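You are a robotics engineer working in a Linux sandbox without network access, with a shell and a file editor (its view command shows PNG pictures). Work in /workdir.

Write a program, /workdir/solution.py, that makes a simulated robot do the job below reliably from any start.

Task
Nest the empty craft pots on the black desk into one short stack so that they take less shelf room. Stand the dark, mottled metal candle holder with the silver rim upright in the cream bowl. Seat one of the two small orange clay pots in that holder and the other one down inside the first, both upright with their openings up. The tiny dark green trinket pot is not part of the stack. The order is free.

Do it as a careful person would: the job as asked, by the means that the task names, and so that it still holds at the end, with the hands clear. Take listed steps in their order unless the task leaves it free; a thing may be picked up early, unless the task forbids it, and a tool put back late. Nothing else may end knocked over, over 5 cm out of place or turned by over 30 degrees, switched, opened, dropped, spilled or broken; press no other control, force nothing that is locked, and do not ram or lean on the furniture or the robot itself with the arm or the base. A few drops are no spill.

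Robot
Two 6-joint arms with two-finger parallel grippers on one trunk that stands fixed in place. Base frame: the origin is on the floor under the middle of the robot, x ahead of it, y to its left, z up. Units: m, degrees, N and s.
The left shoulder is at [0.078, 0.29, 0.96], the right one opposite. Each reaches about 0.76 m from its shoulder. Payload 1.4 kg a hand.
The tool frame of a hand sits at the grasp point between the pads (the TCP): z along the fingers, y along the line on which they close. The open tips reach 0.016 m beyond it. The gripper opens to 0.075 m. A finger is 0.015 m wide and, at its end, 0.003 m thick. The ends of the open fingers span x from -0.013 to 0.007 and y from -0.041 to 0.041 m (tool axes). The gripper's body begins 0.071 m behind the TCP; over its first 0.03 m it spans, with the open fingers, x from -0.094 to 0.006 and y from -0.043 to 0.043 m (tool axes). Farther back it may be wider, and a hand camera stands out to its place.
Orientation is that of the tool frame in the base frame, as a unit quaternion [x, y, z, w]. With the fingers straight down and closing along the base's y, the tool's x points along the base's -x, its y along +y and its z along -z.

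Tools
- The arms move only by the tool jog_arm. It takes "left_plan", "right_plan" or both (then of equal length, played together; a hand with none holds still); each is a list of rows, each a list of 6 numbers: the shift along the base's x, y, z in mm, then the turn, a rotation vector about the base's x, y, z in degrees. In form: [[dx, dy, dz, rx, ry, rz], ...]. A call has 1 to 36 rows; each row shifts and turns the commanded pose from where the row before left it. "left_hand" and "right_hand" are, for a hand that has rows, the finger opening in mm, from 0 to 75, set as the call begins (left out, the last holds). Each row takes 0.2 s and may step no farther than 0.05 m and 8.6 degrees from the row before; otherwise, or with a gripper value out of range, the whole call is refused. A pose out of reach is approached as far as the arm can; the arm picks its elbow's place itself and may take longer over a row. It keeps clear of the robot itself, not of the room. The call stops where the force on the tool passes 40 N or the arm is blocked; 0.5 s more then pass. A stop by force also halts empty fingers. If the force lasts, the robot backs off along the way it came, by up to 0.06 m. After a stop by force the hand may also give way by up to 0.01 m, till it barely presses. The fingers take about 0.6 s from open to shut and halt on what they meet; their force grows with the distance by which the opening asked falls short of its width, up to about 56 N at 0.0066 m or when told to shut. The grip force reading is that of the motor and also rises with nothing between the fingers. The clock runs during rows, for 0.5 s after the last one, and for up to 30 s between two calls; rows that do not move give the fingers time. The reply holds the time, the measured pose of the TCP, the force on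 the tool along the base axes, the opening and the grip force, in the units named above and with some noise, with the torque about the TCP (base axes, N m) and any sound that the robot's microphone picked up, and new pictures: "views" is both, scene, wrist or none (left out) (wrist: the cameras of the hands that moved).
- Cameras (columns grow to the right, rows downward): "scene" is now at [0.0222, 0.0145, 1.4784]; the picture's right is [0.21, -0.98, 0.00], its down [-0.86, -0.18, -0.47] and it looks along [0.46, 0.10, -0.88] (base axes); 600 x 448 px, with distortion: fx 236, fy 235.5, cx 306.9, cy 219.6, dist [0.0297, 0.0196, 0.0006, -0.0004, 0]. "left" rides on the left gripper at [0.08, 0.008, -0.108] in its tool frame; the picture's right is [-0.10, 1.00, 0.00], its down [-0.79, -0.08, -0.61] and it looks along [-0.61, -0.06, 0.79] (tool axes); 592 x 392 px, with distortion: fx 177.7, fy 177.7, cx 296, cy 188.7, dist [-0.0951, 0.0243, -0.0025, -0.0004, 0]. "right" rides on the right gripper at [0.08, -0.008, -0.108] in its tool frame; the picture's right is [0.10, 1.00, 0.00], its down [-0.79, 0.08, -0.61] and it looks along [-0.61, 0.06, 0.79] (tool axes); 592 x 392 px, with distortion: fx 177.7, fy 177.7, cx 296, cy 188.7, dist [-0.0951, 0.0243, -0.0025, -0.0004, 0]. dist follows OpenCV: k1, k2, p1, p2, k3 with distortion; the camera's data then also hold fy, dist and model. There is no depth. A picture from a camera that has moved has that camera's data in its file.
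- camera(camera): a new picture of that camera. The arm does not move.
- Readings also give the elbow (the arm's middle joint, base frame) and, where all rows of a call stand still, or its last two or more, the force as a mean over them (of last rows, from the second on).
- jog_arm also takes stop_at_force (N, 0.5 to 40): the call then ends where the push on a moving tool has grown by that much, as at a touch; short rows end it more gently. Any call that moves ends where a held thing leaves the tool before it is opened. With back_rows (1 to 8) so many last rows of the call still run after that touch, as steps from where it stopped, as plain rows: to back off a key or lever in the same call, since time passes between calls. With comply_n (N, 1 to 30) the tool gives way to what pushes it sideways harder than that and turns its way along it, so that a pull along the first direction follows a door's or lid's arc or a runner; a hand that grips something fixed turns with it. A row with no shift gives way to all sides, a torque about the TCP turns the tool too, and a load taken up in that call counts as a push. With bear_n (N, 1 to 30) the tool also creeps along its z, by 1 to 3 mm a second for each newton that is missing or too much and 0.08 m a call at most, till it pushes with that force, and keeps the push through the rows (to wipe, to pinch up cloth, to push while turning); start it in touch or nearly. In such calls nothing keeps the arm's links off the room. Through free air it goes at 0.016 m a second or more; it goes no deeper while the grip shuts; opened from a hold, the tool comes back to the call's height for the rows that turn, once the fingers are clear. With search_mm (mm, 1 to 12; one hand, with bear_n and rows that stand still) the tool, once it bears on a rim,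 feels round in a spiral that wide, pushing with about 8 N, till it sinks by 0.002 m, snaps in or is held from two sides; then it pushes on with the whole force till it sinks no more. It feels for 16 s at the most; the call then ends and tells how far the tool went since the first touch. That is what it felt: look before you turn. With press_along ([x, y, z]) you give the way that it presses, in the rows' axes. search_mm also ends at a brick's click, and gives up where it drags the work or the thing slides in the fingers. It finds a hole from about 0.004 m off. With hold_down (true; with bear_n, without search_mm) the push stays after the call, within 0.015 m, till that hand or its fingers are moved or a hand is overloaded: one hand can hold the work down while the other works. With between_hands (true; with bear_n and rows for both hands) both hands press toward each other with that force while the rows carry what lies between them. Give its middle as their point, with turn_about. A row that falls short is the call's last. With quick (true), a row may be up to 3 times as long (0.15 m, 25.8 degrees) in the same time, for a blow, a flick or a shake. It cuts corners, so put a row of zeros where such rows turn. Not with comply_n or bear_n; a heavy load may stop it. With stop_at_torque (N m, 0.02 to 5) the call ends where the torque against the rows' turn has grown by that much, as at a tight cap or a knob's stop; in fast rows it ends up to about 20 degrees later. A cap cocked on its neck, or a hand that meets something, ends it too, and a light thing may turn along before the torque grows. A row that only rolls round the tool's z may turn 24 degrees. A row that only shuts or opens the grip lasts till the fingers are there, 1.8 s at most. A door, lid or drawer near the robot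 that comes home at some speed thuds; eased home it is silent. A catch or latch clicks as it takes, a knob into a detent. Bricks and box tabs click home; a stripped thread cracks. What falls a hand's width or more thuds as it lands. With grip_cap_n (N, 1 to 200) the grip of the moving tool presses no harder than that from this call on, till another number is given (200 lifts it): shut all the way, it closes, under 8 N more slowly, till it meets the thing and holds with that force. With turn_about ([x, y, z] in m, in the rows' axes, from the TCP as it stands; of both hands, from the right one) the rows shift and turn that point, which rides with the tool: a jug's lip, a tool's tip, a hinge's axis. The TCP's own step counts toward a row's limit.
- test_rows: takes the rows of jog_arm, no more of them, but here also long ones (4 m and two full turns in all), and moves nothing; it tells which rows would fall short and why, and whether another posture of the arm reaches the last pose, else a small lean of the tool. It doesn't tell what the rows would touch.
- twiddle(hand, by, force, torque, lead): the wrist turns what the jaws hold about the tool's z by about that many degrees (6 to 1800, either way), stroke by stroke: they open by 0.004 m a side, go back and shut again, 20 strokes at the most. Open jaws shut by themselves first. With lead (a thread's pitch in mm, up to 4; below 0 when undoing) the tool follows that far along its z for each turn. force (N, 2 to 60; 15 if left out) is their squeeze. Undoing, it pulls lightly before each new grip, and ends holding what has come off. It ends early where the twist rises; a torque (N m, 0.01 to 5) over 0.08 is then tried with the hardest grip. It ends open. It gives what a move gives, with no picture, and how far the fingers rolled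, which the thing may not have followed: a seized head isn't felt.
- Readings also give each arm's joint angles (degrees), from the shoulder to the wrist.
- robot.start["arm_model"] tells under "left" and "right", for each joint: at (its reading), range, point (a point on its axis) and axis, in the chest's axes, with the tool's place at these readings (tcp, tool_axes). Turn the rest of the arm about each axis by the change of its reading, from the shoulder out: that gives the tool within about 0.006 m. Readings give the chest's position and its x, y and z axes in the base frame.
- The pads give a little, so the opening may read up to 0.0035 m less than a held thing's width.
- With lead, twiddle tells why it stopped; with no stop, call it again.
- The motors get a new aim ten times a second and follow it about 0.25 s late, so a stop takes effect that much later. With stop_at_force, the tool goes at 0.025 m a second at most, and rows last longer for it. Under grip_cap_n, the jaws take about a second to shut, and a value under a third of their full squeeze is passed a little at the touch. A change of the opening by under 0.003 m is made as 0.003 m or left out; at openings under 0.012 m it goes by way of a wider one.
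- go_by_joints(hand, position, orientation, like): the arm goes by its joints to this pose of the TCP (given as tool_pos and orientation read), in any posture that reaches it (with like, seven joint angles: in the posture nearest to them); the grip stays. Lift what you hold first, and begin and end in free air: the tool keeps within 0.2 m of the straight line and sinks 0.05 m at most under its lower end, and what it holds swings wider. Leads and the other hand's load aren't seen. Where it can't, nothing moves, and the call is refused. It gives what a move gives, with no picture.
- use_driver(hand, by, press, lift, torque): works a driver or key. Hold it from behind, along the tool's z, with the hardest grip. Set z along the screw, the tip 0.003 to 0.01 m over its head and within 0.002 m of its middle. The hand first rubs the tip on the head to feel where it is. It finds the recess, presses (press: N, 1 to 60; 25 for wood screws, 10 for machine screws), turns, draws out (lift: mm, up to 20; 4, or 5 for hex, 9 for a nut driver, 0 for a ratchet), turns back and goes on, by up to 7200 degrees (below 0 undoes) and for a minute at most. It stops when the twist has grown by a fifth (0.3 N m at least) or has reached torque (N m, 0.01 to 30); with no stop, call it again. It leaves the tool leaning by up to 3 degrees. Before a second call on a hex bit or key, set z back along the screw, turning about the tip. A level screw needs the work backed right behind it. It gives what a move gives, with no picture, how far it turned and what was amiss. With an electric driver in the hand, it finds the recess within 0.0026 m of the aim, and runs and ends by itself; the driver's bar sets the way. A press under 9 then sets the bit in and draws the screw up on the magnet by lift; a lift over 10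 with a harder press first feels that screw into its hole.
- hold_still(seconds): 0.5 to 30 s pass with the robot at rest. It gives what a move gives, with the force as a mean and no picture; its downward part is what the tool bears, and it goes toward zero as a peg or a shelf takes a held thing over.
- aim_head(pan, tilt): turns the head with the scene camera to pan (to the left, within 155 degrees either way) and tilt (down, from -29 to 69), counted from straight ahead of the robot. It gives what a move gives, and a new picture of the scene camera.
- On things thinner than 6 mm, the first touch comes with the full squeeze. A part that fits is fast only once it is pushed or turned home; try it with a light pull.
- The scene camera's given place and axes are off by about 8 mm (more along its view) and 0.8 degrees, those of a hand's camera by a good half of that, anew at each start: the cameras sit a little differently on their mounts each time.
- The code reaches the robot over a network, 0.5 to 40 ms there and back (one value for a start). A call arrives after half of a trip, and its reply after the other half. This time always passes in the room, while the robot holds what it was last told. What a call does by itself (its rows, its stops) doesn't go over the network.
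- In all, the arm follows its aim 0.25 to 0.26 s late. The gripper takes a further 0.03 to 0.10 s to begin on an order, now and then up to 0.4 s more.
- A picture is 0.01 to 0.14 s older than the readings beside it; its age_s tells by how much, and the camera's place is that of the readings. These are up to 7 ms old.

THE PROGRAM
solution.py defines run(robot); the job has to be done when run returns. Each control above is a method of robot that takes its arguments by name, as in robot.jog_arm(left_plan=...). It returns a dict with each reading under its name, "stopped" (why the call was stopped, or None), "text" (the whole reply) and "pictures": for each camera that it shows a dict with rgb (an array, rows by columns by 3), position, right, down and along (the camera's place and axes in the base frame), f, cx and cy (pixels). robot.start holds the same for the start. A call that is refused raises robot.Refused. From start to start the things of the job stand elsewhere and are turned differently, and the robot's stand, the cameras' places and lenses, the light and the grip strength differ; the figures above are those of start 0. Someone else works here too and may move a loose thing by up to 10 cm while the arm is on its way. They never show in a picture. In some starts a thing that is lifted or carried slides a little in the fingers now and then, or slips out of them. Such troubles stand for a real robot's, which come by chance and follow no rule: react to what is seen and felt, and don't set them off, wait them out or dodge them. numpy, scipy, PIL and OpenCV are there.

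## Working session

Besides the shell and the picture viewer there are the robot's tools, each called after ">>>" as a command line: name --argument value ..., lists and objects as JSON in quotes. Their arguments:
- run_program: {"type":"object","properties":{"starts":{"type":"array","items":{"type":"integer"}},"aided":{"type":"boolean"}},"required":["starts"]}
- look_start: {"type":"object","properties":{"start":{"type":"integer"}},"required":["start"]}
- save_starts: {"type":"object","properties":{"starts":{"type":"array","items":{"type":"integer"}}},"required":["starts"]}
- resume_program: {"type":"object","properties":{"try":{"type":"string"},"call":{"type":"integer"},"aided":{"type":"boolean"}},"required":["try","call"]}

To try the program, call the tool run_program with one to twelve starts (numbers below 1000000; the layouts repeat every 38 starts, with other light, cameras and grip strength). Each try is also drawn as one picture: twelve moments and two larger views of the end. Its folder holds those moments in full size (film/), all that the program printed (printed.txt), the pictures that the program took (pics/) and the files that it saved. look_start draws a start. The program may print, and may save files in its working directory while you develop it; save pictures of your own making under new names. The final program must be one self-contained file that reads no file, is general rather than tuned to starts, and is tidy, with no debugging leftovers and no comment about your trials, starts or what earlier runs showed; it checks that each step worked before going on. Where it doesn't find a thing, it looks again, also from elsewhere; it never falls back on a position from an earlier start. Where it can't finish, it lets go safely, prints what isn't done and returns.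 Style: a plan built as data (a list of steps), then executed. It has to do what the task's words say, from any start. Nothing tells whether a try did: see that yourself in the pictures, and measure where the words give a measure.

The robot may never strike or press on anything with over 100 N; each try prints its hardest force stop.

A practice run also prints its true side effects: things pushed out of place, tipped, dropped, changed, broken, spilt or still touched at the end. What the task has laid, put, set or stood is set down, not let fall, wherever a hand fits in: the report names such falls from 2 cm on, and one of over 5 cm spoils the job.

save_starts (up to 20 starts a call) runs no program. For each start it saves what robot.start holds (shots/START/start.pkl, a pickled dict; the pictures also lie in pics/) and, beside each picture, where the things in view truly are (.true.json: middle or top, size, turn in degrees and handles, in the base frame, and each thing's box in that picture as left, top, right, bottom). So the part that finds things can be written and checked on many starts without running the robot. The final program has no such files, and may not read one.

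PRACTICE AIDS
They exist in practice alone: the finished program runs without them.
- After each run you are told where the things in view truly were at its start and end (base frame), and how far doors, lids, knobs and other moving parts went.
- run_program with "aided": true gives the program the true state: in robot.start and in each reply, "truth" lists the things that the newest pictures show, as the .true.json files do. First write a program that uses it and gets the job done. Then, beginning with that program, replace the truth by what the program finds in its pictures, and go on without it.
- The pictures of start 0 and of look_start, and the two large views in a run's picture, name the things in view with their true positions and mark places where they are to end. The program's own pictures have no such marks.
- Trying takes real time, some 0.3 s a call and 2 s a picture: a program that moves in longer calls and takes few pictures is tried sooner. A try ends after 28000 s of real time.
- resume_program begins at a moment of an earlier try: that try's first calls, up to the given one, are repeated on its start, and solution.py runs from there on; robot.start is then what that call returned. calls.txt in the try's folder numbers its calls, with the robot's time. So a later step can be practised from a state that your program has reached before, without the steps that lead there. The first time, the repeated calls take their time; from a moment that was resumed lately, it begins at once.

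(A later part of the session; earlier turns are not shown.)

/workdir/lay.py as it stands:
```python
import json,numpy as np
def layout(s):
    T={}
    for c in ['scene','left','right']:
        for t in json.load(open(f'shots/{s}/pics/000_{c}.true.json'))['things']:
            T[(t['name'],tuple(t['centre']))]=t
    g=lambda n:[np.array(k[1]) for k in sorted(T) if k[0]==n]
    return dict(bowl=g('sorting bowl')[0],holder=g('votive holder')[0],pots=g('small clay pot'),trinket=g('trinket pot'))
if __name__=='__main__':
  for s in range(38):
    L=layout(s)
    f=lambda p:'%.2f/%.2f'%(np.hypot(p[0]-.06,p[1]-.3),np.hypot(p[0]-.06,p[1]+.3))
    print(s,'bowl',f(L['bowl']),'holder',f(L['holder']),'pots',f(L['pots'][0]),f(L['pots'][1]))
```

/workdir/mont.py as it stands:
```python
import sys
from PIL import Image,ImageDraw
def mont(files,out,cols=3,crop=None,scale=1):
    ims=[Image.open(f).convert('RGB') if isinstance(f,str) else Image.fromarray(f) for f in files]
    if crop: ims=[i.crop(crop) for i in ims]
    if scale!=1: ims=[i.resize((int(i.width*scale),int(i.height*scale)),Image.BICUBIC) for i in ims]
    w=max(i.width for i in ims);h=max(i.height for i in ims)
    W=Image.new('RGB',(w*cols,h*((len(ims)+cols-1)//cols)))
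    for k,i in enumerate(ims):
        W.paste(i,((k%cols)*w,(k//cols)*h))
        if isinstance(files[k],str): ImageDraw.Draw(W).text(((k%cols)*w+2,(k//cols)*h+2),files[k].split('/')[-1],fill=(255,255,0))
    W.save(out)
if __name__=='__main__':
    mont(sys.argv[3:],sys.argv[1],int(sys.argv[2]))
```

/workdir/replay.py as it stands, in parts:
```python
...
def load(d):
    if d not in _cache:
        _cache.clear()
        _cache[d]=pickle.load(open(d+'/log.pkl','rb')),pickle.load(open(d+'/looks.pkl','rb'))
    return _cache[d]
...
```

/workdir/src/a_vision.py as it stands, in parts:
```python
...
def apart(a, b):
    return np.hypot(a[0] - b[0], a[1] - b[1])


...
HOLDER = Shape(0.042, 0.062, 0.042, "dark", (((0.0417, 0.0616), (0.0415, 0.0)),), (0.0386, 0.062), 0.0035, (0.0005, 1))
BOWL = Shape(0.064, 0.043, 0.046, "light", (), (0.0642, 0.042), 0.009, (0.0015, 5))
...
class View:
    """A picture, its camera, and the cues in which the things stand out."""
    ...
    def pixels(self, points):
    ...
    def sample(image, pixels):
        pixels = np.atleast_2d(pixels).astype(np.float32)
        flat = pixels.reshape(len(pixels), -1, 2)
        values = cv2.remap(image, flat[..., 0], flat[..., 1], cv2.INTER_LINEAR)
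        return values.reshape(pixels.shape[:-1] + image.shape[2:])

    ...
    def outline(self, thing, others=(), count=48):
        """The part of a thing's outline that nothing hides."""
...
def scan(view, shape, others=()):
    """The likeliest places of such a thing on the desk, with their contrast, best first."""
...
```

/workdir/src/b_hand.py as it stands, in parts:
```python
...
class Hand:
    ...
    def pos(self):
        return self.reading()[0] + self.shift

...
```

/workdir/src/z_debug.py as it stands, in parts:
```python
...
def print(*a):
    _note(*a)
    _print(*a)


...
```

```bash
cd /workdir && grep -v "!!" runs/010_start3/notes.txt | cut -c1-280 | tail -22; cat runs/010_start12/notes.txt | cut -c1-300 | head -5; cat lk.py; cat t10.py; cat tplan.py
```

```text
L30 c223 l z=0.835 o=74.7 miss=[-1  0 -4] sh=[-21  15   7] tw=[ 1.  -2.9  1.8] | pot q0.98 [625 150   0] 0d e[-12  14   0] 0d n2
L31 c228 l z=0.786 o=74.7 miss=[ 0 -1 -1] sh=[-21  15   8] tw=[ 1.3 -3.   1.8] | pot q1.00 [624 149   0] 0d e[-13  13   0] 0d n1
L32 c236 l z=0.845 o=52.2 miss=[1 0 3] sh=[-17  13   8] tw=[ 0.9 -2.7  1.2] | pot* q1.00 [622 149  63] 2d e[-18  13   1] 1d n2
L33 c238 l z=0.860 o=52.2 miss=[-2  0  4] sh=[-18  12   7] tw=[ 1.1 -2.7  1.4] | holder q0.00 [441   7   0] 0d e[-2 60  0] 0d | pot q0.00 [448   7   4] 2d e[-2 59  1] 0d | pot* q0.89 [447   6  78] 0d e[-15  14   1] 1d n2
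L34 c239 l z=0.857 o=52.2 miss=[-2  0  4] sh=[-15  22   5] tw=[ 2.5 -3.2  3.4] | holder q0.75 [428 -25   0] 0d e[-15  28   0] 0d | pot q1.00 [434 -26   5] 2d e[-16  27   1] 0d | pot* q0.87 [450  16  76] 0d e[-12  25  -1] 1d n4
L35 c244 l z=0.846 o=52.2 miss=[0 0 1] sh=[-17  21   5] tw=[ 3.  -3.   3.1] | holder q0.88 [430 -26   0] 0d e[-13  27   0] 0d | pot q1.00 [436 -26   5] 2d e[-14  27   2] 0d | pot* q0.76 [431 -26  64] 1d e[-12  26   0] 1d n4
L36 c255 l z=0.811 o=52.2 miss=[-4  3  1] sh=[-16  22   5] tw=[ 3.  -3.1  3.1] | holder q0.80 [432 -26   0] 0d e[-12  27   0] 0d | pot q0.00 [438 -26   5] 2d e[-16  29   2] 0d | pot* q1.00 [441 -29  29] 1d e[-12  25  -1] 2d n3
L37 c259 l z=0.884 o=62.1 miss=[-1  0  1] sh=[-18  22   5] tw=[ 3.1 -3.1  3.1] | holder q0.84 [437 -26   0] 0d e[-15  27   0] 0d | pot q0.00 [444 -29   5] 2d e[-14  26   2] 0d | pot q0.86 [444 -29  29] 3d e[-13  25  -2] 2d n3
== holder into the bowl left [ -1. -39.  57.]
L38 c261 l z=0.909 o=14.1 miss=[-3  2 -5] sh=[-20  22  11] tw=[ 3.2 -2.6  2.3] | holder q0.89 [440 -30   0] 0d e[-12  23   0] 0d | pot q0.00 [448 -32   5] 2d e[-10  23   2] 0d | pot q0.89 [448 -32  29] 2d e[-9 22 -1] 2d n3
L39 c264 l z=0.847 o=14.1 miss=[-1  1 -1] sh=[-18  22  10] tw=[ 3.3 -3.   2.1] | holder q0.79 [444 -28   0] 0d e[-8 25  0] 0d | pot q0.00 [452 -31   5] 2d e[-5 24  2] 0d | pot q0.83 [452 -31  30] 3d e[-6 23  0] 2d n3
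L40 c271 l z=0.799 o=14.1 miss=[-1 -1  1] sh=[-17  21  13] tw=[ 3.5 -2.3  2.5] | holder q0.67 [444 -30   0] 0d e[-8 23  0] 0d | pot q0.00 [452 -32   5] 2d e[-6 22  2] 0d | pot q0.00 [452 -32  30] 3d e[-6 22  0] 2d n2
L41 c279 l z=0.869 o=3.6 miss=[1 1 0] sh=[-20  22  12] tw=[ 3.1 -2.3  2. ] | holder* q0.80 [446 -36  71] 7d e[-10  24   2] 8d n2
L42 c281 l z=0.873 o=3.6 miss=[1 3 1] sh=[-22  20  14] tw=[ 2.1 -3.7  3.1] | bowl q0.96 [671  19   0] 0d e[-13  20  -1] 0d | holder* q0.83 [666  10  75] 4d e[-10  19   2] 5d n2
L43 c287 l z=0.844 o=3.6 miss=[-1  0 -5] sh=[-22  21  10] tw=[ 2.2 -4.   3.5] | bowl q0.77 [673  17   0] 0d e[-6 16 -1] 0d | holder* q0.77 [672  19  47] 5d e[-5 16  2] 4d n2
L44 c299 l z=0.806 o=3.3 miss=[-2  0  2] sh=[-22  20  10] tw=[ 2.1 -3.9  3.6] | bowl q0.71 [672  18   0] 0d e[-6 13 -1] 0d | holder* q0.91 [677  16  10] 5d e[-4 14  0] 4d n2
L45 c305 l z=0.817 o=13.5 miss=[14 -8 57] sh=[-22  20  10] tw=[ 2.1 -3.9  3.6] | bowl q0.00 [672  18   0] 0d e[-6 13 -1] 0d | holder q0.56 [669  12   8] 2d e[-9  6 -1] 6d | pot q0.00 [677   9  13] 0d e[-9  6  0] 6d | pot q0.00 [678   9  38] 1d e[-5  5 -1] 7d n1
L46 c306 l z=0.831 o=13.5 miss=[ 9 -5 44] sh=[-22  20  10] tw=[ 2.1 -3.9  3.6] | bowl q0.00 [672  18   0] 0d e[-6 13 -1] 0d | holder q0.00 [669  12   8] 2d e[-9  6 -1] 6d | pot q0.00 [677   9  13] 0d e[-9  6  0] 6d | pot q0.00 [678   9  38] 1d e[-5  5 -1] 7d n0
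Setback: the bowl is not where it was
Setback: not all things of the stack are to be seen
end tilts [('holder', 6), ('g bowl', 0), ('ay pot', 6), ('ay pot', 7)]
empty 0.0 0.0
calibrate left 0.97 [ 2.5  0.5 -1.2]
calibrate right 0.94 [-3.5  0.5 -0.5]
map [('bowl', [720, 90, 740], None), ('holder', [820, -140, 740], None), ('pot', [680, -110, 740], None), ('pot', [615, 5, 740], None), ('trinket', [620, 220, 740], None)]
Setback: no arm can get at everything
map [('bowl', [720, 90, 740], None), ('holder', [820, -140, 740], None), ('pot', [680, -110, 740], None), ('pot', [615, 5, 740], None), ('trinket', [620, 220, 740], None)]
import sys,glob
from mont import mont
fs=[]
for a in sys.argv[1:]:
    d,ls=a.split(':');d=sorted(glob.glob(f'runs/{d}'))[-1] if '_' in d else sorted(glob.glob(f'runs/*_start{d}'))[-1]
    for l in ls.split(','):
        r=list(map(int,l.split('-')))
        fs+=[f'{d}/look{i:02d}.jpg' for i in range(r[0],r[-1]+1)]
mont(fs,'v/a.png',4,(280,20,900,520),0.62)
import pickle,sys,time,numpy as np
exec(''.join(open(f'src/{f}.py').read() for f in ('a_vision','b_hand','c_plan','d_job')))
from lay import layout
class R: pass
for s in map(int,sys.argv[1:]):
    r=R();r.start=pickle.load(open(f'shots/{s}/start.pkl','rb'))
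    j=Job(r);L=layout(s)
    f=lambda p:np.r_[p[:2],DESK]
    j.bowl.pos=f(L['bowl']);j.holder.pos=f(L['holder'])
    for p,q in zip(j.pots,L['pots']):p.pos=f(q)
    j.things=[j.bowl,j.holder]+j.pots+[Thing('trinket',TRINKET,f(t)) for t in L['trinket']]
    print(s,[(t.name,t.pos[:2]) for t in j.things])
    h=j.hands[1]
    for w in ways(j.holder,None,False):
        if w.sink:
            yaw=h.bearing(j.holder.pos)
            print(round(angle(w.take.rot[:,2],-UP)),round(w.sink*1000),[(h.reaches(*w.take.pose(j.holder.pos,yaw),sp)) for sp in (0.012,0.006,0)],round(1000*w.take.gap(j.holder.pos,yaw,obstacles(j.things,j.holder))))
    for p in j.pots:
        for h in j.hands:
            print(h.side,[ (round(angle(w.take.rot[:,2],-UP)),round(stance(h,w.take,p.pos,obstacles(j.things,p),HOVER,0.012)[0],1)) for w in list(ways(p,j.holder,False))[::2]])
import pickle,sys,time,numpy as np
exec(''.join(open(f'src/{f}.py').read() for f in ('a_vision','b_hand','c_plan','d_job')))
from lay import layout
class R: pass
for s in (map(int,sys.argv[1:]) if sys.argv[1:] else range(38)):
    r=R();r.start=pickle.load(open(f'shots/{s}/start.pkl','rb'))
    j=Job(r);L=layout(s)
    f=lambda p:np.r_[p[:2],DESK]
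    j.bowl.pos=f(L['bowl']);j.holder.pos=f(L['holder'])
    for p,q in zip(j.pots,L['pots']):p.pos=f(q)
    j.things=[j.bowl,j.holder]+j.pots+[Thing('trinket',TRINKET,f(t)) for t in L['trinket']]
    j.spots=j.desk_spots(View(r.start['pictures']['scene']))
    t=time.time()
    try: steps=j.plan()
    except Setback as e: print(s,e,len(j.spots)); continue
    print(s,len(j.spots),f"{time.time()-t:.0f}s", "; ".join(f"{s.thing.name}>{s.base.name if s.base else np.round(s.spot[:2] * 100).astype(int)} {s.hand.side[0]}{angle(s.way.take.rot[:, 2], -UP):.0f}{'N' if s.way.sink else ''}" for s in steps),flush=True)
```

```bash
cd /workdir && cat > calls.py <<'E'
import pickle,sys,glob,numpy as np
from scipy.spatial.transform import Rotation as R
np.set_printoptions(precision=1,suppress=True,linewidth=220)
d=sys.argv[1];d=sorted(glob.glob(f'runs/{d}'))[-1] if '_' in d else sorted(glob.glob(f'runs/*_start{d}'))[-1]
start,log=pickle.load(open(d+'/log.pkl','rb'))
for i in range(int(sys.argv[2])-1,int(sys.argv[3])):
    n,k,r=log[i]
    side='left' if 'left_plan' in k else 'right'
    rows=np.array(k.get(side+'_plan',[[0]*6]))
    z=R.from_quat(r[side+'_orientation']).as_matrix()[:,2]
    ex=[l[:110] for l in r['text'].split('\n') if 'reach' in l or 'stopped' in l or 'sound' in l]
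    print(i+1,r['t'],side[0],len(rows),rows.sum(0),k.get(side+'_hand',''),'->',np.array(r[side+'_tool_pos'])*1000,'tilt %.1f'%np.degrees(np.arccos(-z[2])),'o',r[side+'_opening'],'F',np.array(r[side+'_ft_force']),'q',np.array(r[side+'_joint angles'])[[1,3,4,5]],[e[e.find('row'):] for e in ex])
E
python3 calls.py 3 295 310
```

```text
295 383.8 l 3 [ 8.8 -5.9 -3.4 -1.1 -1.6  0.1]  -> [669.7 -30.  836.4] tilt 51.8 o 0.0036 F [-4.3  3.   1.4] q [81.4 17.7 29.3 84. ] ['row 2 (row 2: the arm is stretched; short by 0.007 m']
296 386.5 l 11 [ -3.4   0.5 -43.4   1.2   2.8   0. ]  -> [665.4 -27.6 795.9] tilt 49.4 o 0.0033 F [ 0.2 -0.2  1. ] q [85.1 18.  27.8 84.1] []
297 387.4 l 2 [ 0.  0. -3.  0.  0.  0.]  -> [668.  -29.8 795.4] tilt 50.5 o 0.0033 F [ 2.2 -1.3  1.2] q [85.1 18.7 26.1 84.1] []
298 388.6 l 3 [0. 0. 8. 0. 0. 0.]  -> [668.3 -29.3 795.6] tilt 50.5 o 0.0033 F [ 4.  -2.4 -0.8] q [84.7 19.5 25.6 84.1] []
299 389.3 l 1 [0. 0. 0. 0. 0. 0.]  -> [668.3 -29.3 795.6] tilt 50.5 o 0.0033 F [ 3.7 -2.8  0.1] q [84.7 19.5 25.6 84.1] []
300 391.1 l 4 [0. 0. 0. 0. 0. 0.] 13.299999999999999 -> [665.1 -28.4 789.8] tilt 49.5 o 0.0135 F [ 3.3 -2.3 -0.5] q [85.4 18.8 26.7 84.1] []
301 392.8 l 12 [ 0.   0.  66.8 -0.   0.   0. ]  -> [672.4 -31.4 847.4] tilt 53.0 o 0.0135 F [-3.1  0.8  3.5] q [81.5 15.7 30.1 84.1] ['row 6 (row 6: the arm is stretched; short by 0.008 m']
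302 393.6 l 2 [-3.9  1.2 11.3  1.3  2.4 -0.2]  -> [667.1 -28.3 839.4] tilt 51.1 o 0.0135 F [-4.   2.   2.5] q [81.6 16.2 31.5 84. ] ['row 1 (row 1: the arm is stretched; short by 0.01 m ']
303 394.3 l 2 [-0.4 -0.6 12.   0.5  0.9 -0.2]  -> [655.1 -22.2 806.9] tilt 46.4 o 0.0135 F [ 3.7 -2.7 -4.6] q [83.5 16.9 33.5 84.1] ['row 1 (row 1: the arm is stretched; short by 0.01 m ']
304 395.2 l 2 [ 2.3 -1.5 11.7 -0.2 -0.4 -0. ]  -> [662.5 -26.9 835.4] tilt 49.5 o 0.0135 F [-2.9  1.2 -0.5] q [81.1 17.1 32.5 84.1] []
305 396.0 l 1 [0. 0. 0. 0. 0. 0.]  -> [652.8 -21.6 807.3] tilt 45.8 o 0.0135 F [ 4.3 -2.8 -4.3] q [83.2 17.1 34.2 84.1] []
306 396.9 l 1 [0. 0. 0. 0. 0. 0.]  -> [657.7 -24.3 821. ] tilt 47.7 o 0.0135 F [ 3.9 -2.1 -2.8] q [82.2 17.  33.4 84.1] []
307 398.1 l 2 [ 0.   0.  10.2 -0.   0.  -0. ]  -> [665.9 -28.5 866.3] tilt 51.9 o 0.0135 F [-4.3  2.6  2.1] q [78.5 16.8 33.  84. ] []
308 398.9 l 2 [ 0.4 -0.9  7.8  1.3  2.4 -0.2]  -> [661.8 -26.1 853. ] tilt 50.0 o 0.0135 F [-3.1  2.1  1.6] q [79.3 17.  33.9 84. ] ['row 1 (row 1: the arm is stretched; short by 0.009 m']
309 399.6 l 2 [ 2.4 -1.8 11.6  0.3  0.5 -0.1]  -> [666.2 -28.6 867.5] tilt 51.9 o 0.0135 F [-4.2  1.8  2.2] q [78.6 16.4 33.3 84.1] ['row 1 (row 1: the arm is stretched; short by 0.011 m']
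310 405.8 l 28 [-374.1  478.3  142.5    1.    29.3   65.4]  -> [289.6 452.6 989. ] tilt 18.8 o 0.0135 F [3.6 1.8 0.5] q [ -6.9 108.7  59.6  88.4] []
```

```bash
cd /workdir && python3 calls.py 3 14 47; python3 - <<'E'
import pickle
s=pickle.load(open('/workdir/shots/3/start.pkl','rb'))
m=s['arm_model']['left']
print({k:v for k,v in m.items()})
E
```

```text
14 32.4 r 24 [ 447.2  290.1 -133.    55.8  -32.4  -31.8] 60.0 -> [ 717.2 -181.   891.6] tilt 56.7 o 0.06 F [-2.9 -0.4  1.5] q [54.2 70.7 -1.6 85.5] []
15 33.1 r 1 [0. 0. 0. 0. 0. 0.]  -> [ 717.2 -181.   891.5] tilt 56.7 o 0.06 F [-4.4 -1.1  0.8] q [54.2 70.7 -1.6 85.5] []
16 35.9 r 9 [ 65.  -10.3 -59.4  -0.1   2.6  -1. ]  -> [ 772.9 -189.4  806.1] tilt 51.6 o 0.06 F [-2.5  0.3 -1.4] q [88.7 17.5 22.4 85.5] []
17 36.8 r 2 [ 4.8 -0.4 11.   0.1 -1.5 -0.1]  -> [ 787.7 -188.4  850.5] tilt 57.5 o 0.06 F [0.6 0.3 0.1] q [86.9 15.7 19.9 85.6] []
18 37.5 r 2 [ -2.8  -0.9 -11.6  -0.1   1.5  -0.1]  -> [ 787.6 -188.5  850.4] tilt 57.5 o 0.06 F [1.3 0.7 0.3] q [86.9 15.8 19.9 85.6] ['row 1 (row 1: the arm is stretched; short by 0.012 ']
19 38.6 r 2 [ -2.8  -0.8 -11.6  -0.1   1.5  -0.1]  -> [ 776.7 -189.8  812.5] tilt 52.9 o 0.06 F [-4.9  0.3  0.3] q [87.2 20.2 19.7 85.8] []
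20 39.5 r 2 [ 4.1 -0.2 11.3  0.1 -1.1 -0. ]  -> [ 788.  -189.5  854.8] tilt 57.7 o 0.06 F [-3.8  0.   3.3] q [86.1 16.4 19.9 85.7] []
21 40.2 r 2 [ -2.5  -0.3 -11.7  -0.1   1.4  -0. ]  -> [ 784.4 -189.8  846.1] tilt 56.1 o 0.06 F [-4.2  0.4  2.9] q [86.3 16.7 21.  85.7] ['row 1 (row 1: the arm is stretched; short by 0.012 ']
22 41.2 r 2 [ -1.4  -0.2 -11.9  -0.1   1.    0. ]  -> [ 773.  -191.8  796.7] tilt 51.4 o 0.06 F [ 4.8  0.2 -4.5] q [89.6 17.6 21.5 85.6] []
23 41.9 r 1 [0. 0. 0. 0. 0. 0.]  -> [ 780.7 -191.2  824.4] tilt 54.6 o 0.06 F [ 4.8  1.2 -1.6] q [86.6 19.9 19.  85.6] []
24 44.2 r 8 [-10.4  -4.5 -40.3   0.8   2.7  -0.3]  -> [ 769.1 -196.2  784.6] tilt 51.5 o 0.06 F [-7.7  0.2  0.9] q [85.6 28.9 14.2 85. ] []
25 45.1 r 2 [ 2.4  1.4  2.5  0.2 -0.4 -0. ]  -> [ 773.6 -195.1  792.4] tilt 52.7 o 0.06 F [-0.4  0.4  1.2] q [86.7 25.6 15.1 84.9] []
26 46.0 r 2 [-1.7  0.4 -4.5  0.1  0.7 -0.1]  -> [ 772.1 -194.8  787.2] tilt 51.9 o 0.06 F [ 2.8  0.6 -0.6] q [87.5 24.8 15.9 84.9] []
27 47.4 r 4 [  0.   0. -25.   0.   0.   0.]  -> [ 774.  -194.7  772.8] tilt 52.7 o 0.06 F [0.9 0.6 2.5] q [91.  21.3 15.2 84.9] []
28 48.6 r 2 [-2.   0.  -9.4 -0.4  0.6  0.2]  -> [ 775.5 -195.1  767.3] tilt 53.4 o 0.06 F [-7.6 -0.8  3.9] q [92.1 21.  13.6 84.9] []
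29 49.5 r 2 [-3.4  0.4 -4.4 -0.2  1.3  0.1]  -> [ 776.7 -195.   769.9] tilt 54.1 o 0.06 F [-2.3 -0.7  1.6] q [91.5 22.3 12.3 84.8] []
30 50.3 r 1 [0. 0. 0. 0. 0. 0.]  -> [ 776.7 -195.   769.9] tilt 54.1 o 0.06 F [-2.9 -0.6  3. ] q [91.5 22.3 12.3 84.8] []
31 51.2 r 1 [0. 0. 0. 0. 0. 0.]  -> [ 776.7 -195.   769.9] tilt 54.1 o 0.06 F [-3.1  0.1  1.8] q [91.5 22.3 12.3 84.8] []
32 53.6 r 8 [ 0.   0.  57.5  0.  -0.   0. ]  -> [ 763.7 -194.3  791.6] tilt 48.9 o 0.06 F [12.9 -0.2 -5.1] q [85.2 26.3 19.7 85. ] []
33 54.6 r 2 [ 3.3 -0.2 11.5  0.  -1.2  0.1]  -> [ 767.3 -194.8  807.3] tilt 50.3 o 0.06 F [ 8.2  1.1 -3.6] q [83.4 27.5 19.  85. ] []
34 55.5 r 2 [ 4.   0.1 11.3  0.  -1.5  0.1]  -> [ 773.8 -195.3  825.2] tilt 52.6 o 0.06 F [ 5.5  0.  -0.4] q [83.1 25.6 18.9 84.8] []
35 56.5 r 3 [13.9  0.7  6.9  1.1 -2.8 -1.6]  -> [ 785.9 -195.1  847. ] tilt 56.4 o 0.06 F [-4.3 -0.8  2.4] q [86.2 17.2 20.3 85.1] ['row 2 (row 2: the arm is stretched; short by 0.007 ']
36 57.4 r 2 [ -0.1   0.6 -12.    0.3   1.   -0.7]  -> [ 780.8 -194.8  815.4] tilt 53.9 o 0.06 F [ 6.4 -0.1 -1.8] q [88.6 17.7 19.9 85.4] []
37 58.1 r 2 [ 4.4  0.7 10.3  0.  -1.  -0.3]  -> [ 787.1 -194.3  830.2] tilt 56.5 o 0.0597 F [ 5.4 -0.3 -0.8] q [87.9 17.7 18.  85.4] ['row 1 (row 1: the arm is stretched; short by 0.012 ']
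38 59.1 r 2 [-1.3  0.3 -3.  -0.2  1.4 -0.3]  -> [ 784.  -194.6  830.1] tilt 55.4 o 0.06 F [ 0.9 -0.2 -0.3] q [85.8 21.3 17.6 85.8] []
39 59.8 r 2 [ 1.5  0.5 -2.9 -0.2  0.4  0.1]  -> [ 783.9 -195.6  837.7] tilt 55.0 o 0.06 F [-5.7 -0.7  3.7] q [86.5 17.6 20.9 86. ] ['row 1 (row 1: the arm is stretched; short by 0.004 ']
40 61.0 r 2 [ 1.6  1.4 -9.8  0.1  0.1  0.2]  -> [ 785.8 -194.5  833.2] tilt 55.8 o 0.06 F [-4.9 -1.   3.7] q [87.3 17.8 19.2 85.9] []
41 61.8 r 2 [-0.1  0.4 -5.7 -0.2  0.8  0.2]  -> [ 783.4 -194.7  828.3] tilt 54.9 o 0.06 F [-5.5 -0.9  3.7] q [87.3 18.2 19.9 85.9] ['row 1 (row 1: the arm is stretched; short by 0.006 ']
42 62.5 r 1 [0. 0. 0. 0. 0. 0.]  -> [ 783.4 -194.7  828.3] tilt 54.7 o 0.06 F [-6.5  0.4  3.4] q [87.3 18.2 19.9 85.9] []
43 64.6 r 7 [-20.7  -0.3 -24.3  -0.9   0.2   0.3]  -> [ 785.3 -194.2  860.6] tilt 64.1 o 0.0597 F [-8.2 -1.   5.8] q [74.6 44.3 -2.9 85.9] []
44 65.5 r 2 [ -4.4  -0.2 -11.1  -0.4   1.9   0.1]  -> [ 774.  -194.9  826.9] tilt 58.4 o 0.0597 F [-10.7  -1.4   5.3] q [76.2 44.1  1.6 86. ] []
45 66.5 r 2 [ -5.3  -0.  -10.8  -0.7   1.7   0.2]  -> [ 775.  -194.   826.7] tilt 57.9 o 0.0597 F [-4.4 -0.4  6.4] q [76.9 42.3  3.  86.2] []
46 67.9 r 2 [ -5.7  -0.5 -10.5  -0.3   1.5   0. ]  -> [ 779.1 -193.8  833. ] tilt 59.8 o 0.06 F [ 4.5  0.6 -0.3] q [76.8 42.4  1.  86.5] ['row 2 (right hand): the arm was blocked (hand on something outside); the commanded pose is now the ']
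47 69.8 r 7 [ 0.  0. 44. -0.  0.  0.]  -> [ 773.3 -193.8  853.1] tilt 57.0 o 0.06 F [ 0.5  0.2 -2.7] q [73.7 41.8  7.6 86.5] []
{'at': [43.03, 15.62, 0.0, 78.16, 86.93, 90.4, 42.81], 'range': [[-148.0, 173.0], [-88.0, 118.0], [0.0, 0.0], [2.0, 175.0], [-88.0, 88.0], [2.0, 178.0], [-118.0, 118.0]], 'point': [[0.06, 0.3, -0.0409], [0.0746, 0.2863, 0.0], [0.0746, 0.2863, 0.0], [0.1266, 0.2378, 0.2543], [0.3082, 0.0683, 0.298], [0.3364, 0.042, 0.2235], [0.3073, 0.0694, 0.1887]], 'axis': [[0.0, 0.0, -1.0], [0.6824, 0.731, 0.0], [0.0, 0.0, 0.0], [0.6824, 0.731, 0.0], [0.6824, 0.731, 0.0], [0.7309, -0.6823, -0.0124], [0.0044, -0.0135, 0.9999]], 'slides': [False, False, False, False, False, False, False], 'tcp': [0.2628, 0.0714, 0.0579], 'tool_axes': [[-1.0, 0.0038, 0.0044], [0.0038, 0.9999, 0.0135], [-0.0044, 0.0135, -0.9999]]}
```

```bash
cd /workdir && cat > t16.py <<'E'
import pickle,sys,glob,numpy as np
exec(''.join(open(f'src/{f}.py').read() for f in ('a_vision',)))
np.set_printoptions(precision=3,suppress=True,linewidth=220)
for a in sys.argv[1:]:
    d=sorted(glob.glob(f'runs/{a}'))[-1] if '_' in a else sorted(glob.glob(f'runs/*_start{a}'))[-1]
    start,log=pickle.load(open(d+'/log.pkl','rb'))
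    ims=[]
    for i,(n,k,r) in enumerate(log):
        if n=='aim_head' and i>20:
            v=View(r['pictures']['scene'])
            T={t['name']:np.array(t['centre']) for t in r['truth']}
            print(i+1,k)
            for nm,sh in (('sorting bowl',BOWL),('votive holder',HOLDER)):
                print('   ',nm,T.get(nm),[(np.round(t.pos[:2]*1000).astype(int).tolist(),round(float(s),2)) for t,s in scan(v,sh)[:4]])
            c=v.pixels(T['votive holder']).astype(int)
            ims.append(cv2.resize(v.rgb[max(c[1]-45,0):c[1]+45,c[0]-45:c[0]+45].astype(np.uint8),(360,360),interpolation=cv2.INTER_CUBIC))
    cv2.imwrite('v/a.png',np.hstack(ims)[...,::-1])
E
python3 t16.py 3
```

```text
51 {'pan': 0, 'tilt': 52}
    sorting bowl [ 0.684 -0.001  0.762] [([665, 15], 1.0), ([855, -305], 0.68), ([680, 315], 0.54), ([870, 160], 0.54)]
    votive holder [ 0.802 -0.19   0.771] [([790, -175], 0.96), ([705, -155], 0.76), ([835, -585], 0.75), ([900, -520], 0.75)]
129 {'pan': 0, 'tilt': 52}
    sorting bowl [ 0.684 -0.001  0.762] [([665, 15], 1.0), ([855, -305], 0.69), ([680, 315], 0.55), ([870, 155], 0.55)]
    votive holder [ 0.81  -0.182  0.771] [([795, -165], 0.96), ([900, -520], 0.74), ([835, -585], 0.74), ([710, -150], 0.73)]
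311 {'pan': 0, 'tilt': 52}
    sorting bowl [0.678 0.005 0.762] [([855, -310], 0.7), ([680, 315], 0.56), ([870, 160], 0.53), ([740, -595], 0.53)]
    votive holder [0.679 0.005 0.78 ] [([835, -585], 0.76), ([670, 25], 0.76), ([900, -520], 0.74), ([575, 250], 0.67)]
312 {'pan': 20, 'tilt': 45}
    sorting bowl [0.678 0.005 0.762] [([850, -310], 0.69), ([865, 155], 0.54), ([685, 330], 0.53), ([785, 570], 0.46)]
    votive holder [0.679 0.005 0.78 ] [([840, -575], 0.73), ([665, 15], 0.73), ([900, -515], 0.72), ([950, -310], 0.65)]
313 {'pan': -20, 'tilt': 45}
    sorting bowl [0.678 0.005 0.762] [([860, -320], 0.67), ([680, 320], 0.56), ([935, -440], 0.55), ([875, 160], 0.48)]
    votive holder [0.679 0.005 0.78 ] [([870, -575], 0.78), ([675, 30], 0.78), ([950, -500], 0.67), ([585, 250], 0.64)]
314 {'pan': 0, 'tilt': 64}
    sorting bowl [0.678 0.005 0.762] [([855, -315], 0.66), ([675, 315], 0.53), ([725, -590], 0.5), ([795, -515], 0.46)]
    votive holder [0.679 0.005 0.78 ] [([880, -515], 0.77), ([815, -580], 0.74), ([950, -445], 0.74), ([670, 25], 0.72)]
315 {'pan': 0, 'tilt': 52}
    sorting bowl [0.678 0.005 0.762] [([855, -310], 0.7), ([680, 315], 0.58), ([805, -520], 0.47), ([720, -600], 0.47)]
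    votive holder [0.679 0.005 0.78 ] [([670, 25], 0.76), ([835, -585], 0.75), ([920, -500], 0.67), ([575, 250], 0.67)]
```

View /workdir/v/a.png

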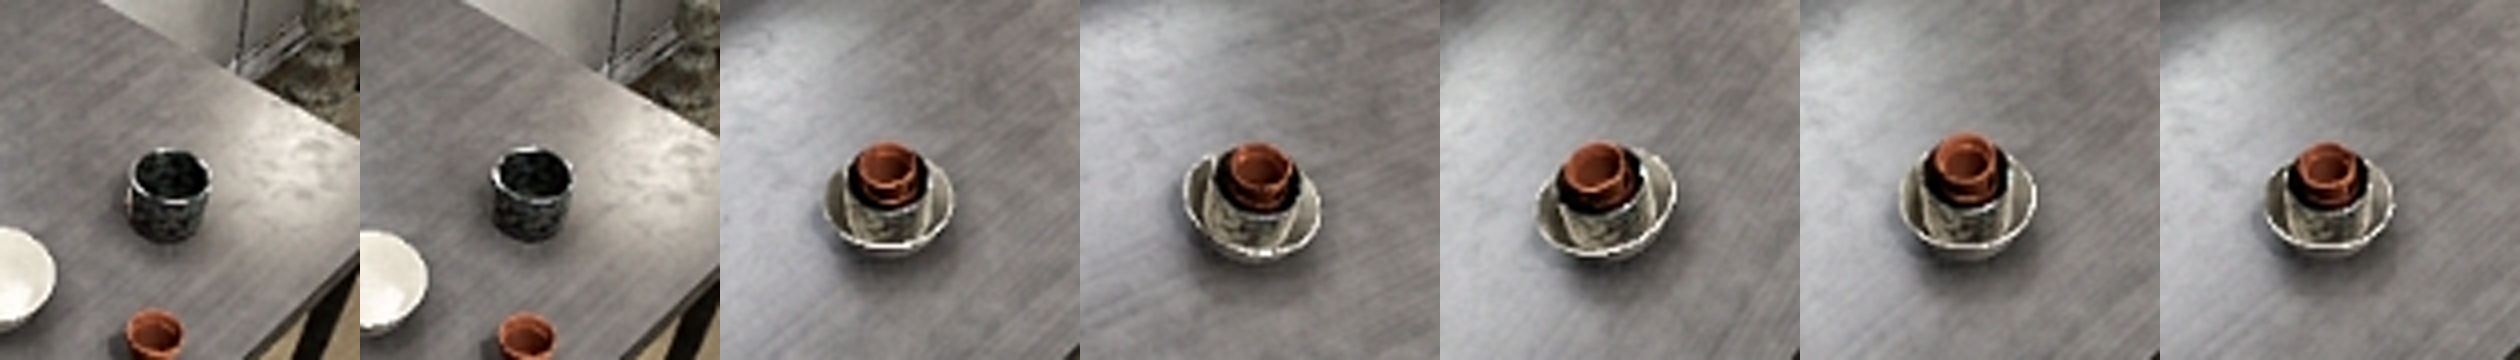

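```bash
cd /workdir && cat > getheads.py <<'E'
import pickle,glob,os
out=pickle.load(open('heads.pkl','rb')) if os.path.exists('heads.pkl') else {}
for f in sorted(glob.glob('runs/*/log.pkl')):
    if any(k[0]==f for k in out): continue
    start,log=pickle.load(open(f,'rb'))
    hs=[(i,r) for i,(n,k,r) in enumerate(log) if n=='aim_head' and 'truth' in r and k['tilt']==52]
    for i,r in (hs[:1]+hs[1:][-1:]): out[(f,i)]=(r['pictures']['scene'],r['truth'])
pickle.dump(out,open('heads.pkl','wb'));print(len(out))
E
python3 getheads.py
cat > t17.py <<'E'
import pickle,sys,glob,numpy as np
exec(''.join(open(f'src/{f}.py').read() for f in ('a_vision',)))
H=pickle.load(open('heads.pkl','rb'))
def mk(ins,out):
    def contrast(self, outline, pixels):
        inner=np.max([self.sample(self.cues[outline.cue], pixels + k * outline.normals) for k in ins],0)
        outer=self.sample(self.cues[outline.cue], pixels + out * outline.normals)
        return (np.tanh((inner - outer) / 0.15) * self.sample(self.free, pixels)).mean(-1)
    return contrast
for (f,i),(pic,truth) in H.items():
    T={t['name']:np.array(t['centre']) for t in truth}
    if 'sorting bowl' not in T: continue
    occ=apart(T['sorting bowl'],T['votive holder'])<0.04
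    if not occ and i%3: continue
    v=View(pic);line=f"{f[5:-8]:12s} {int(occ)}"
    for ins,out in (((-1.4,),1.4),((-0.5,),1.4),((-1.4,-0.4),1.4),((-0.6,),1.8)):
        View.contrast=mk(ins,out)
        s=scan(v,BOWL)
        tr=[x for t,x in s if apart(t.pos,T['sorting bowl'])<0.04]
        fa=[x for t,x in s if apart(t.pos,T['sorting bowl'])>=0.04]
        fn=[x for t,x in s if 0.2>apart(t.pos,T['sorting bowl'])>=0.04]
        line+=f" | {max(tr+[0]):.2f} {max(fa):.2f} {max(fn):.2f}"
    print(line,flush=True)
E
python3 t17.py
```

```text
Traceback (most recent call last):
  File "/workdir/getheads.py", line 5, in <module>
    start,log=pickle.load(open(f,'rb'))
    ^^^^^^^^^
ValueError: too many values to unpack (expected 2)
Traceback (most recent call last):
  File "/workdir/t17.py", line 3, in <module>
    H=pickle.load(open('heads.pkl','rb'))
                  ~~~~^^^^^^^^^^^^^^^^^^
FileNotFoundError: [Errno 2] No such file or directory: 'heads.pkl'
```

```bash
cd /workdir && sed -i "s/    start,log=pickle.load(open(f,'rb'))/    x=pickle.load(open(f,'rb'))\n    if len(x)!=2: continue\n    start,log=x/" getheads.py && python3 getheads.py && python3 t17.py
```

```text
40
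006_start30  0 | 1.00 0.49 0.39 | 1.00 0.44 0.34 | 1.00 0.53 0.42 | 1.00 0.47 0.37
009_start30  1 | 0.76 0.46 0.32 | 0.89 0.43 0.29 | 0.91 0.47 0.34 | 0.90 0.47 0.32
009_start33  1 | 0.59 0.58 0.37 | 0.65 0.53 0.41 | 0.65 0.59 0.38 | 0.64 0.58 0.48
009_start6   1 | 0.60 0.50 0.46 | 0.83 0.39 0.36 | 0.85 0.50 0.46 | 0.88 0.45 0.40
010_start0   0 | 0.99 0.70 0.36 | 0.98 0.61 0.30 | 0.99 0.70 0.39 | 0.99 0.66 0.32
010_start1   0 | 0.99 0.64 0.45 | 0.97 0.54 0.35 | 0.99 0.64 0.45 | 0.98 0.59 0.41
010_start1   1 | 0.00 0.63 0.41 | 0.19 0.54 0.34 | 0.00 0.64 0.41 | 0.00 0.59 0.39
010_start10  0 | 0.96 0.65 0.59 | 0.92 0.56 0.48 | 0.96 0.66 0.59 | 0.93 0.61 0.56
010_start10  1 | 0.00 0.65 0.65 | 0.00 0.56 0.56 | 0.00 0.66 0.66 | 0.00 0.62 0.62
010_start11  0 | 0.99 0.69 0.41 | 0.96 0.56 0.38 | 0.99 0.69 0.42 | 0.97 0.61 0.41
010_start11  1 | 0.00 0.70 0.34 | 0.00 0.56 0.33 | 0.00 0.71 0.37 | 0.00 0.61 0.36
010_start12  0 | 1.00 0.67 0.50 | 0.99 0.57 0.39 | 1.00 0.67 0.51 | 1.00 0.62 0.46
010_start2   0 | 0.92 0.62 0.55 | 0.86 0.52 0.48 | 0.92 0.64 0.55 | 0.88 0.59 0.52
010_start2   1 | 0.00 0.67 0.67 | 0.00 0.56 0.56 | 0.00 0.67 0.67 | 0.00 0.62 0.62
010_start3   0 | 1.00 0.69 0.44 | 1.00 0.59 0.40 | 1.00 0.69 0.47 | 1.00 0.64 0.44
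010_start3   1 | 0.00 0.70 0.37 | 0.00 0.59 0.33 | 0.00 0.70 0.37 | 0.00 0.65 0.36
010_start4   0 | 0.98 0.70 0.54 | 0.97 0.60 0.42 | 0.98 0.70 0.54 | 0.98 0.66 0.48
010_start4   1 | 0.00 0.71 0.69 | 0.00 0.59 0.58 | 0.00 0.71 0.69 | 0.00 0.66 0.64
010_start5   0 | 1.00 0.60 0.35 | 1.00 0.51 0.35 | 1.00 0.60 0.37 | 1.00 0.57 0.39
010_start5   1 | 0.27 0.63 0.31 | 0.31 0.52 0.27 | 0.40 0.63 0.35 | 0.30 0.58 0.29
010_start7   0 | 1.00 0.57 0.48 | 0.99 0.47 0.36 | 1.00 0.58 0.50 | 1.00 0.52 0.39
010_start7   1 | 0.37 0.60 0.39 | 0.46 0.48 0.34 | 0.48 0.62 0.41 | 0.46 0.54 0.37
010_start8   0 | 0.99 0.63 0.51 | 0.98 0.55 0.38 | 0.99 0.63 0.51 | 0.99 0.59 0.45
010_start8   1 | 0.21 0.59 0.57 | 0.27 0.51 0.48 | 0.29 0.60 0.58 | 0.25 0.59 0.54
010_start9   0 | 0.93 0.64 0.57 | 0.92 0.54 0.45 | 0.94 0.65 0.58 | 0.94 0.61 0.50
010_start9   1 | 0.00 0.64 0.62 | 0.00 0.54 0.51 | 0.00 0.64 0.62 | 0.00 0.60 0.56
```

```bash
cd /workdir && cat > t18.py <<'E'
import pickle,numpy as np
H=pickle.load(open('heads.pkl','rb'))
for (f,i),(pic,truth) in H.items():
    T={t['name']:t for t in truth}
    if 'sorting bowl' not in T: continue
    b,h=T['sorting bowl'],T['votive holder']
    d=np.array(h['centre'])-b['centre']
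    if np.hypot(*d[:2])<0.04:
        P=sorted([t for t in truth if 'clay' in t['name']],key=lambda t:t['centre'][2])
        print(f[5:-8],np.round(d*1000),b['tilt'],h['tilt'],'pots',[(np.round((np.array(p['centre'])-h['centre'])*1000).astype(int).tolist(),p['tilt']) for p in P], 'turn',b.get('turn'),h.get('turn'))
print(b);print(h)
E
python3 t18.py; ls start0/pics; cat start0/pics/000_scene.json | head -30
```

```text
009_start30 [ 0.  0. 18.] 0 1 pots [([1, -4, -4], 1), ([1, -5, 22], 2)] turn None None
009_start33 [ 2.  4. 18.] 0 8 pots [([6, -6, -4], 8), ([4, -9, 22], 8)] turn None None
009_start6 [ 0.  0. 18.] 0 2 pots [([7, 4, -4], 2), ([8, 3, 22], 2)] turn None None
010_start1 [ 0.  1. 18.] 0 2 pots [([-8, -6, -4], 2), ([-8, -7, 22], 3)] turn None None
010_start10 [ 0.  1. 18.] 0 1 pots [([3, -4, -4], 1), ([4, -4, 22], 1)] turn None None
010_start11 [-1.  1. 18.] 0 3 pots [([-4, -2, -4], 3), ([-4, -4, 22], 3)] turn None None
010_start2 [ 1. -2. 18.] 0 4 pots [([3, -4, -4], 4), ([3, -3, 23], 2)] turn None None
010_start3 [ 1.  0. 18.] 0 6 pots [([7, -2, -3], 6), ([4, -1, 23], 7)] turn None None
010_start4 [-1.  1. 18.] 0 4 pots [([-4, -4, -4], 4), ([-2, -5, 22], 4)] turn None None
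010_start5 [ 2.  0. 17.] 0 7 pots [([-7, 1, -4], 7), ([-10, 2, 22], 8)] turn None None
010_start7 [ 3.  4. 18.] 0 8 pots [([2, -10, -5], 8), ([0, -13, 21], 9)] turn None None
010_start8 [ 0.  0. 18.] 0 1 pots [([7, 3, -4], 1), ([7, 5, 22], 6)] turn None None
010_start9 [-1.  1. 18.] 0 4 pots [([0, -9, -5], 4), ([1, -10, 24], 5)] turn None None
{'name': 'sorting bowl', 'centre': [0.621, 0.241, 0.762], 'size': [0.128, 0.122, 0.043], 'yaw': 48.0, 'tilt': 0, 'foot_top_z': [0.74, 0.783]}
{'name': 'votive holder', 'centre': [0.62, 0.242, 0.78], 'size': [0.084, 0.084, 0.062], 'yaw': -105.0, 'tilt': 4, 'foot_top_z': [0.745, 0.814]}
000_left.json
000_left.png
000_right.json
000_right.png
000_scene.json
000_scene.png
{"position": [0.0222, 0.0145, 1.4784], "right": [0.2083, -0.9781, 0.0], "down": [-0.8609, -0.1833, -0.4746], "along": [0.4642, 0.0988, -0.8802], "f": 236.0, "cx": 306.9, "cy": 219.6, "fy": 235.5, "dist": [0.0297, 0.0196, 0.0006, -0.0004, 0], "model": "radial", "age_s": 0.04}
```

```bash
cd /workdir && for s in 010_start1 010_start2 010_start4 010_start5 010_start7 010_start8 010_start9 010_start10 010_start11 009_start33; do echo $s; grep "^L" runs/$s/notes.txt | tail -3 | sed -e 's/ sh=.*tw=\[[^]]*\]//' -e 's/| pot q0.00[^|]*|/|/' | cut -c1-230; done
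```

```text
010_start1
L30 c155 l z=0.852 o=6.6 miss=[ 0 -1  1] | bowl q0.77 [592 168   0] 0d e[-18  22  -1] 0d | holder* q0.81 [623 160  56] 3d e[-13  22  -4] 2d n2
L31 c161 l z=0.817 o=6.6 miss=[ 0  0 -8] | bowl q0.84 [590 167   0] 0d e[-20  21  -1] 0d | holder* q0.76 [595 166  20] 3d e[-15  20  -4] 3d n2
L32 c166 l z=0.903 o=16.8 miss=[-2  1 -6] | bowl q0.89 [589 167   0] 0d e[-21  21  -1] 0d | holder q0.82 [591 166   9] 1d e[-20  19   0] 2d | pot q0.59 [583 163  38] 0d e[-19  23  -1] 3d | pot q0.00 [583 163  12] 2d e[-19  22   0]
010_start2
L21 c124 r z=0.839 o=2.7 miss=[-1 -1  0] | bowl q0.78 [ 706 -115    0] 0d e[12 -8 -1] 0d | holder* q0.79 [ 708 -112   43] 4d e[13 -7  1] 4d n2
L22 c134 r z=0.807 o=2.7 miss=[-2  0  0] | bowl q0.84 [ 704 -113    0] 0d e[10 -6 -1] 0d | holder* q0.45 [ 708 -115   12] 4d e[13 -5  0] 4d n2
L23 c137 r z=0.880 o=12.5 miss=[-5 -1  1] | bowl q0.56 [ 704 -113    0] 0d e[10 -6 -1] 0d | holder q0.69 [ 702 -114   10] 2d e[ 7 -4  1] 4d | pot q0.96 [ 703 -120   41] 3d e[ 4 -7  1] 2d n3
010_start4
L33 c187 l z=0.811 o=4.8 miss=[0 0 0] | bowl q0.81 [751 164   0] 0d e[ -1 -12  -1] 0d | holder* q0.77 [748 164  13] 1d e[  1 -12   0] 2d n2
L34 c193 l z=0.879 o=14.6 miss=[-1  0 35] | bowl q0.00 [751 164   0] 0d e[  0 -12  -1] 0d | holder q0.86 [745 166   7] 4d e[ -3 -12  -2] 4d | pot q0.87 [742 163  38] 3d e[-5 -9 -1] 4d n2
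L35 c194 l z=0.880 o=14.6 miss=[-1  0 35] | bowl q0.93 [748 165   0] 0d e[ -3 -11  -1] 0d | holder q0.86 [748 164   7] 3d e[  0 -14  -2] 4d | pot q0.88 [744 162  39] 2d e[ -3 -11   0] 4d n3
010_start5
L31 c174 r z=0.834 o=2.9 miss=[ 0 -1  1] | bowl q0.78 [652 -20   0] 0d e[ 4  3 -1] 0d | holder* q0.69 [653 -20  41] 3d e[7 4 0] 4d n2
L32 c185 r z=0.813 o=2.7 miss=[ -2  -1 -11] | bowl q0.81 [651 -20   0] 0d e[ 3  3 -1] 0d | holder* q0.62 [655 -19  20] 1d e[ 6  5 -1] 2d n2
L33 c189 r z=0.892 o=12.8 miss=[ 0 -1 -2] | bowl q0.70 [650 -21   0] 0d e[ 2  2 -1] 0d | holder q0.85 [653 -21  12] 7d e[0 2 4] 7d | pot q0.90 [642 -25  40] 7d e[-1 -3  2] 8d n3
010_start7
L34 c169 r z=0.830 o=3.0 miss=[0 1 2] | bowl q0.64 [606  71   0] 0d e[-13  19  -1] 0d | holder* q0.62 [604  68  34] 4d e[-23   8   8] 4d n2
L35 c175 r z=0.809 o=3.0 miss=[ -5  -4 -10] | bowl q0.79 [608  73   0] 0d e[-22   9  -1] 0d | holder* q0.86 [614  78  11] 4d e[-22   8  -1] 3d n2
L36 c180 r z=0.879 o=12.9 miss=[0 0 0] | bowl q0.65 [608  74   0] 0d e[-22  10  -1] 0d | holder q0.63 [607  72   9] 2d e[-26   3   0] 8d | pot q0.77 [614  65  40] 3d e[-19   9   2] 9d n3
010_start8
L39 c224 l z=0.843 o=8.3 miss=[-1  1 -4] | bowl q0.95 [707  41   0] 0d e[ 8  2 -1] 0d | holder* q0.83 [708  40  47] 1d e[9 2 1] 2d n2
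L40 c230 l z=0.807 o=8.3 miss=[-2  1 -2] | bowl q0.94 [707  41   0] 0d e[ 8  3 -1] 0d | holder* q0.94 [710  38  12] 2d e[10  2  2] 1d n2
L41 c233 l z=0.886 o=18.4 miss=[-5  3  3] | bowl q0.85 [706  41   0] 0d e[ 7  3 -1] 0d | holder q0.87 [706  39   8] 2d e[ 7  2 -1] 1d | pot q0.86 [715  43  38] 7d e[ 8  3 -1] 6d n3
010_start9
L21 c130 l z=0.831 o=6.0 miss=[0 0 0] | bowl q0.79 [639 244   0] 0d e[18  3 -1] 0d | holder* q0.81 [640 244  42] 1d e[20  2  0] 1d n2
L22 c143 l z=0.800 o=6.0 miss=[ 0 -1 -2] | bowl q0.81 [639 244   0] 0d e[18  3 -1] 0d | holder* q0.86 [640 245  11] 1d e[21  2  0] 1d n2
L23 c147 l z=0.879 o=16.0 miss=[-2  0 -4] | bowl q0.84 [638 244   0] 0d e[17  3 -1] 0d | holder q1.00 [634 246  10] 3d e[15  2  1] 4d | pot q0.97 [635 236  41] 1d e[14  4  1] 5d n3
010_start10
L29 c156 l z=0.841 o=5.1 miss=[0 1 0] | bowl q0.95 [745 188   0] 0d e[-8 -5 -1] 0d | holder* q0.95 [747 191  43] 1d e[-6 -6  0] 0d n2
L30 c163 l z=0.806 o=5.0 miss=[-2  0  1] | bowl q0.80 [745 188   0] 0d e[-9 -5 -1] 0d | holder* q0.94 [749 188   9] 1d e[-6 -6  0] 1d n2
L31 c168 l z=0.873 o=15.0 miss=[1 0 8] | bowl q0.86 [744 188   0] 0d e[-10  -5  -1] 0d | holder q0.89 [748 188   7] 1d e[-6 -7 -2] 1d | pot q0.78 [749 185  38] 3d e[-10  -5  -1] 1d | pot q0.00 [749 185  11] 3d e[-9 -4 -1] 1d n3
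010_start11
L29 c154 l z=0.841 o=4.8 miss=[1 0 1] | bowl q0.95 [556 199   0] 0d e[ 5  5 -1] 0d | holder* q1.00 [551 203  39] 4d e[ 7  3 -1] 4d n2
L30 c167 l z=0.814 o=4.7 miss=[ 0  0 -4] | bowl q0.95 [556 199   0] 0d e[ 5  5 -1] 0d | holder* q0.93 [560 197  14] 3d e[ 8  1 -1] 1d n2
L31 c170 l z=0.893 o=14.7 miss=[-4  0 -5] | bowl q1.00 [556 200   0] 0d e[ 5  5 -1] 0d | holder q0.93 [552 203   9] 5d e[ 4  5 -1] 3d | pot q1.00 [551 200  39] 5d e[6 6 0] 3d | pot q0.00 [551 200  12] 5d e[7 4 0] 3d n3
009_start33
L42 c228 l z=0.821 o=3.3 miss=[0 2 0] | bowl q0.70 [719  57   0] 0d e[-3 -7 -1] 0d | holder* q0.75 [715  48  27] 3d e[-15 -26   2] 2d n2
L43 c233 l z=0.809 o=3.3 miss=[ 0  7 -4] | bowl q0.92 [724  61   0] 0d e[-2 -6 -1] 0d | holder* q0.72 [717  47  17] 3d e[-16 -24   4] 3d n2
L44 c236 l z=0.876 o=13.5 miss=[0 0 0] | bowl q0.74 [731  63   0] 0d e[ 4 -7 -1] 0d | holder q0.60 [728  60   8] 2d e[ -1 -15  -1] 8d | pot q0.87 [740  58  38] 8d e[  6 -10  -1] 8d n3
```

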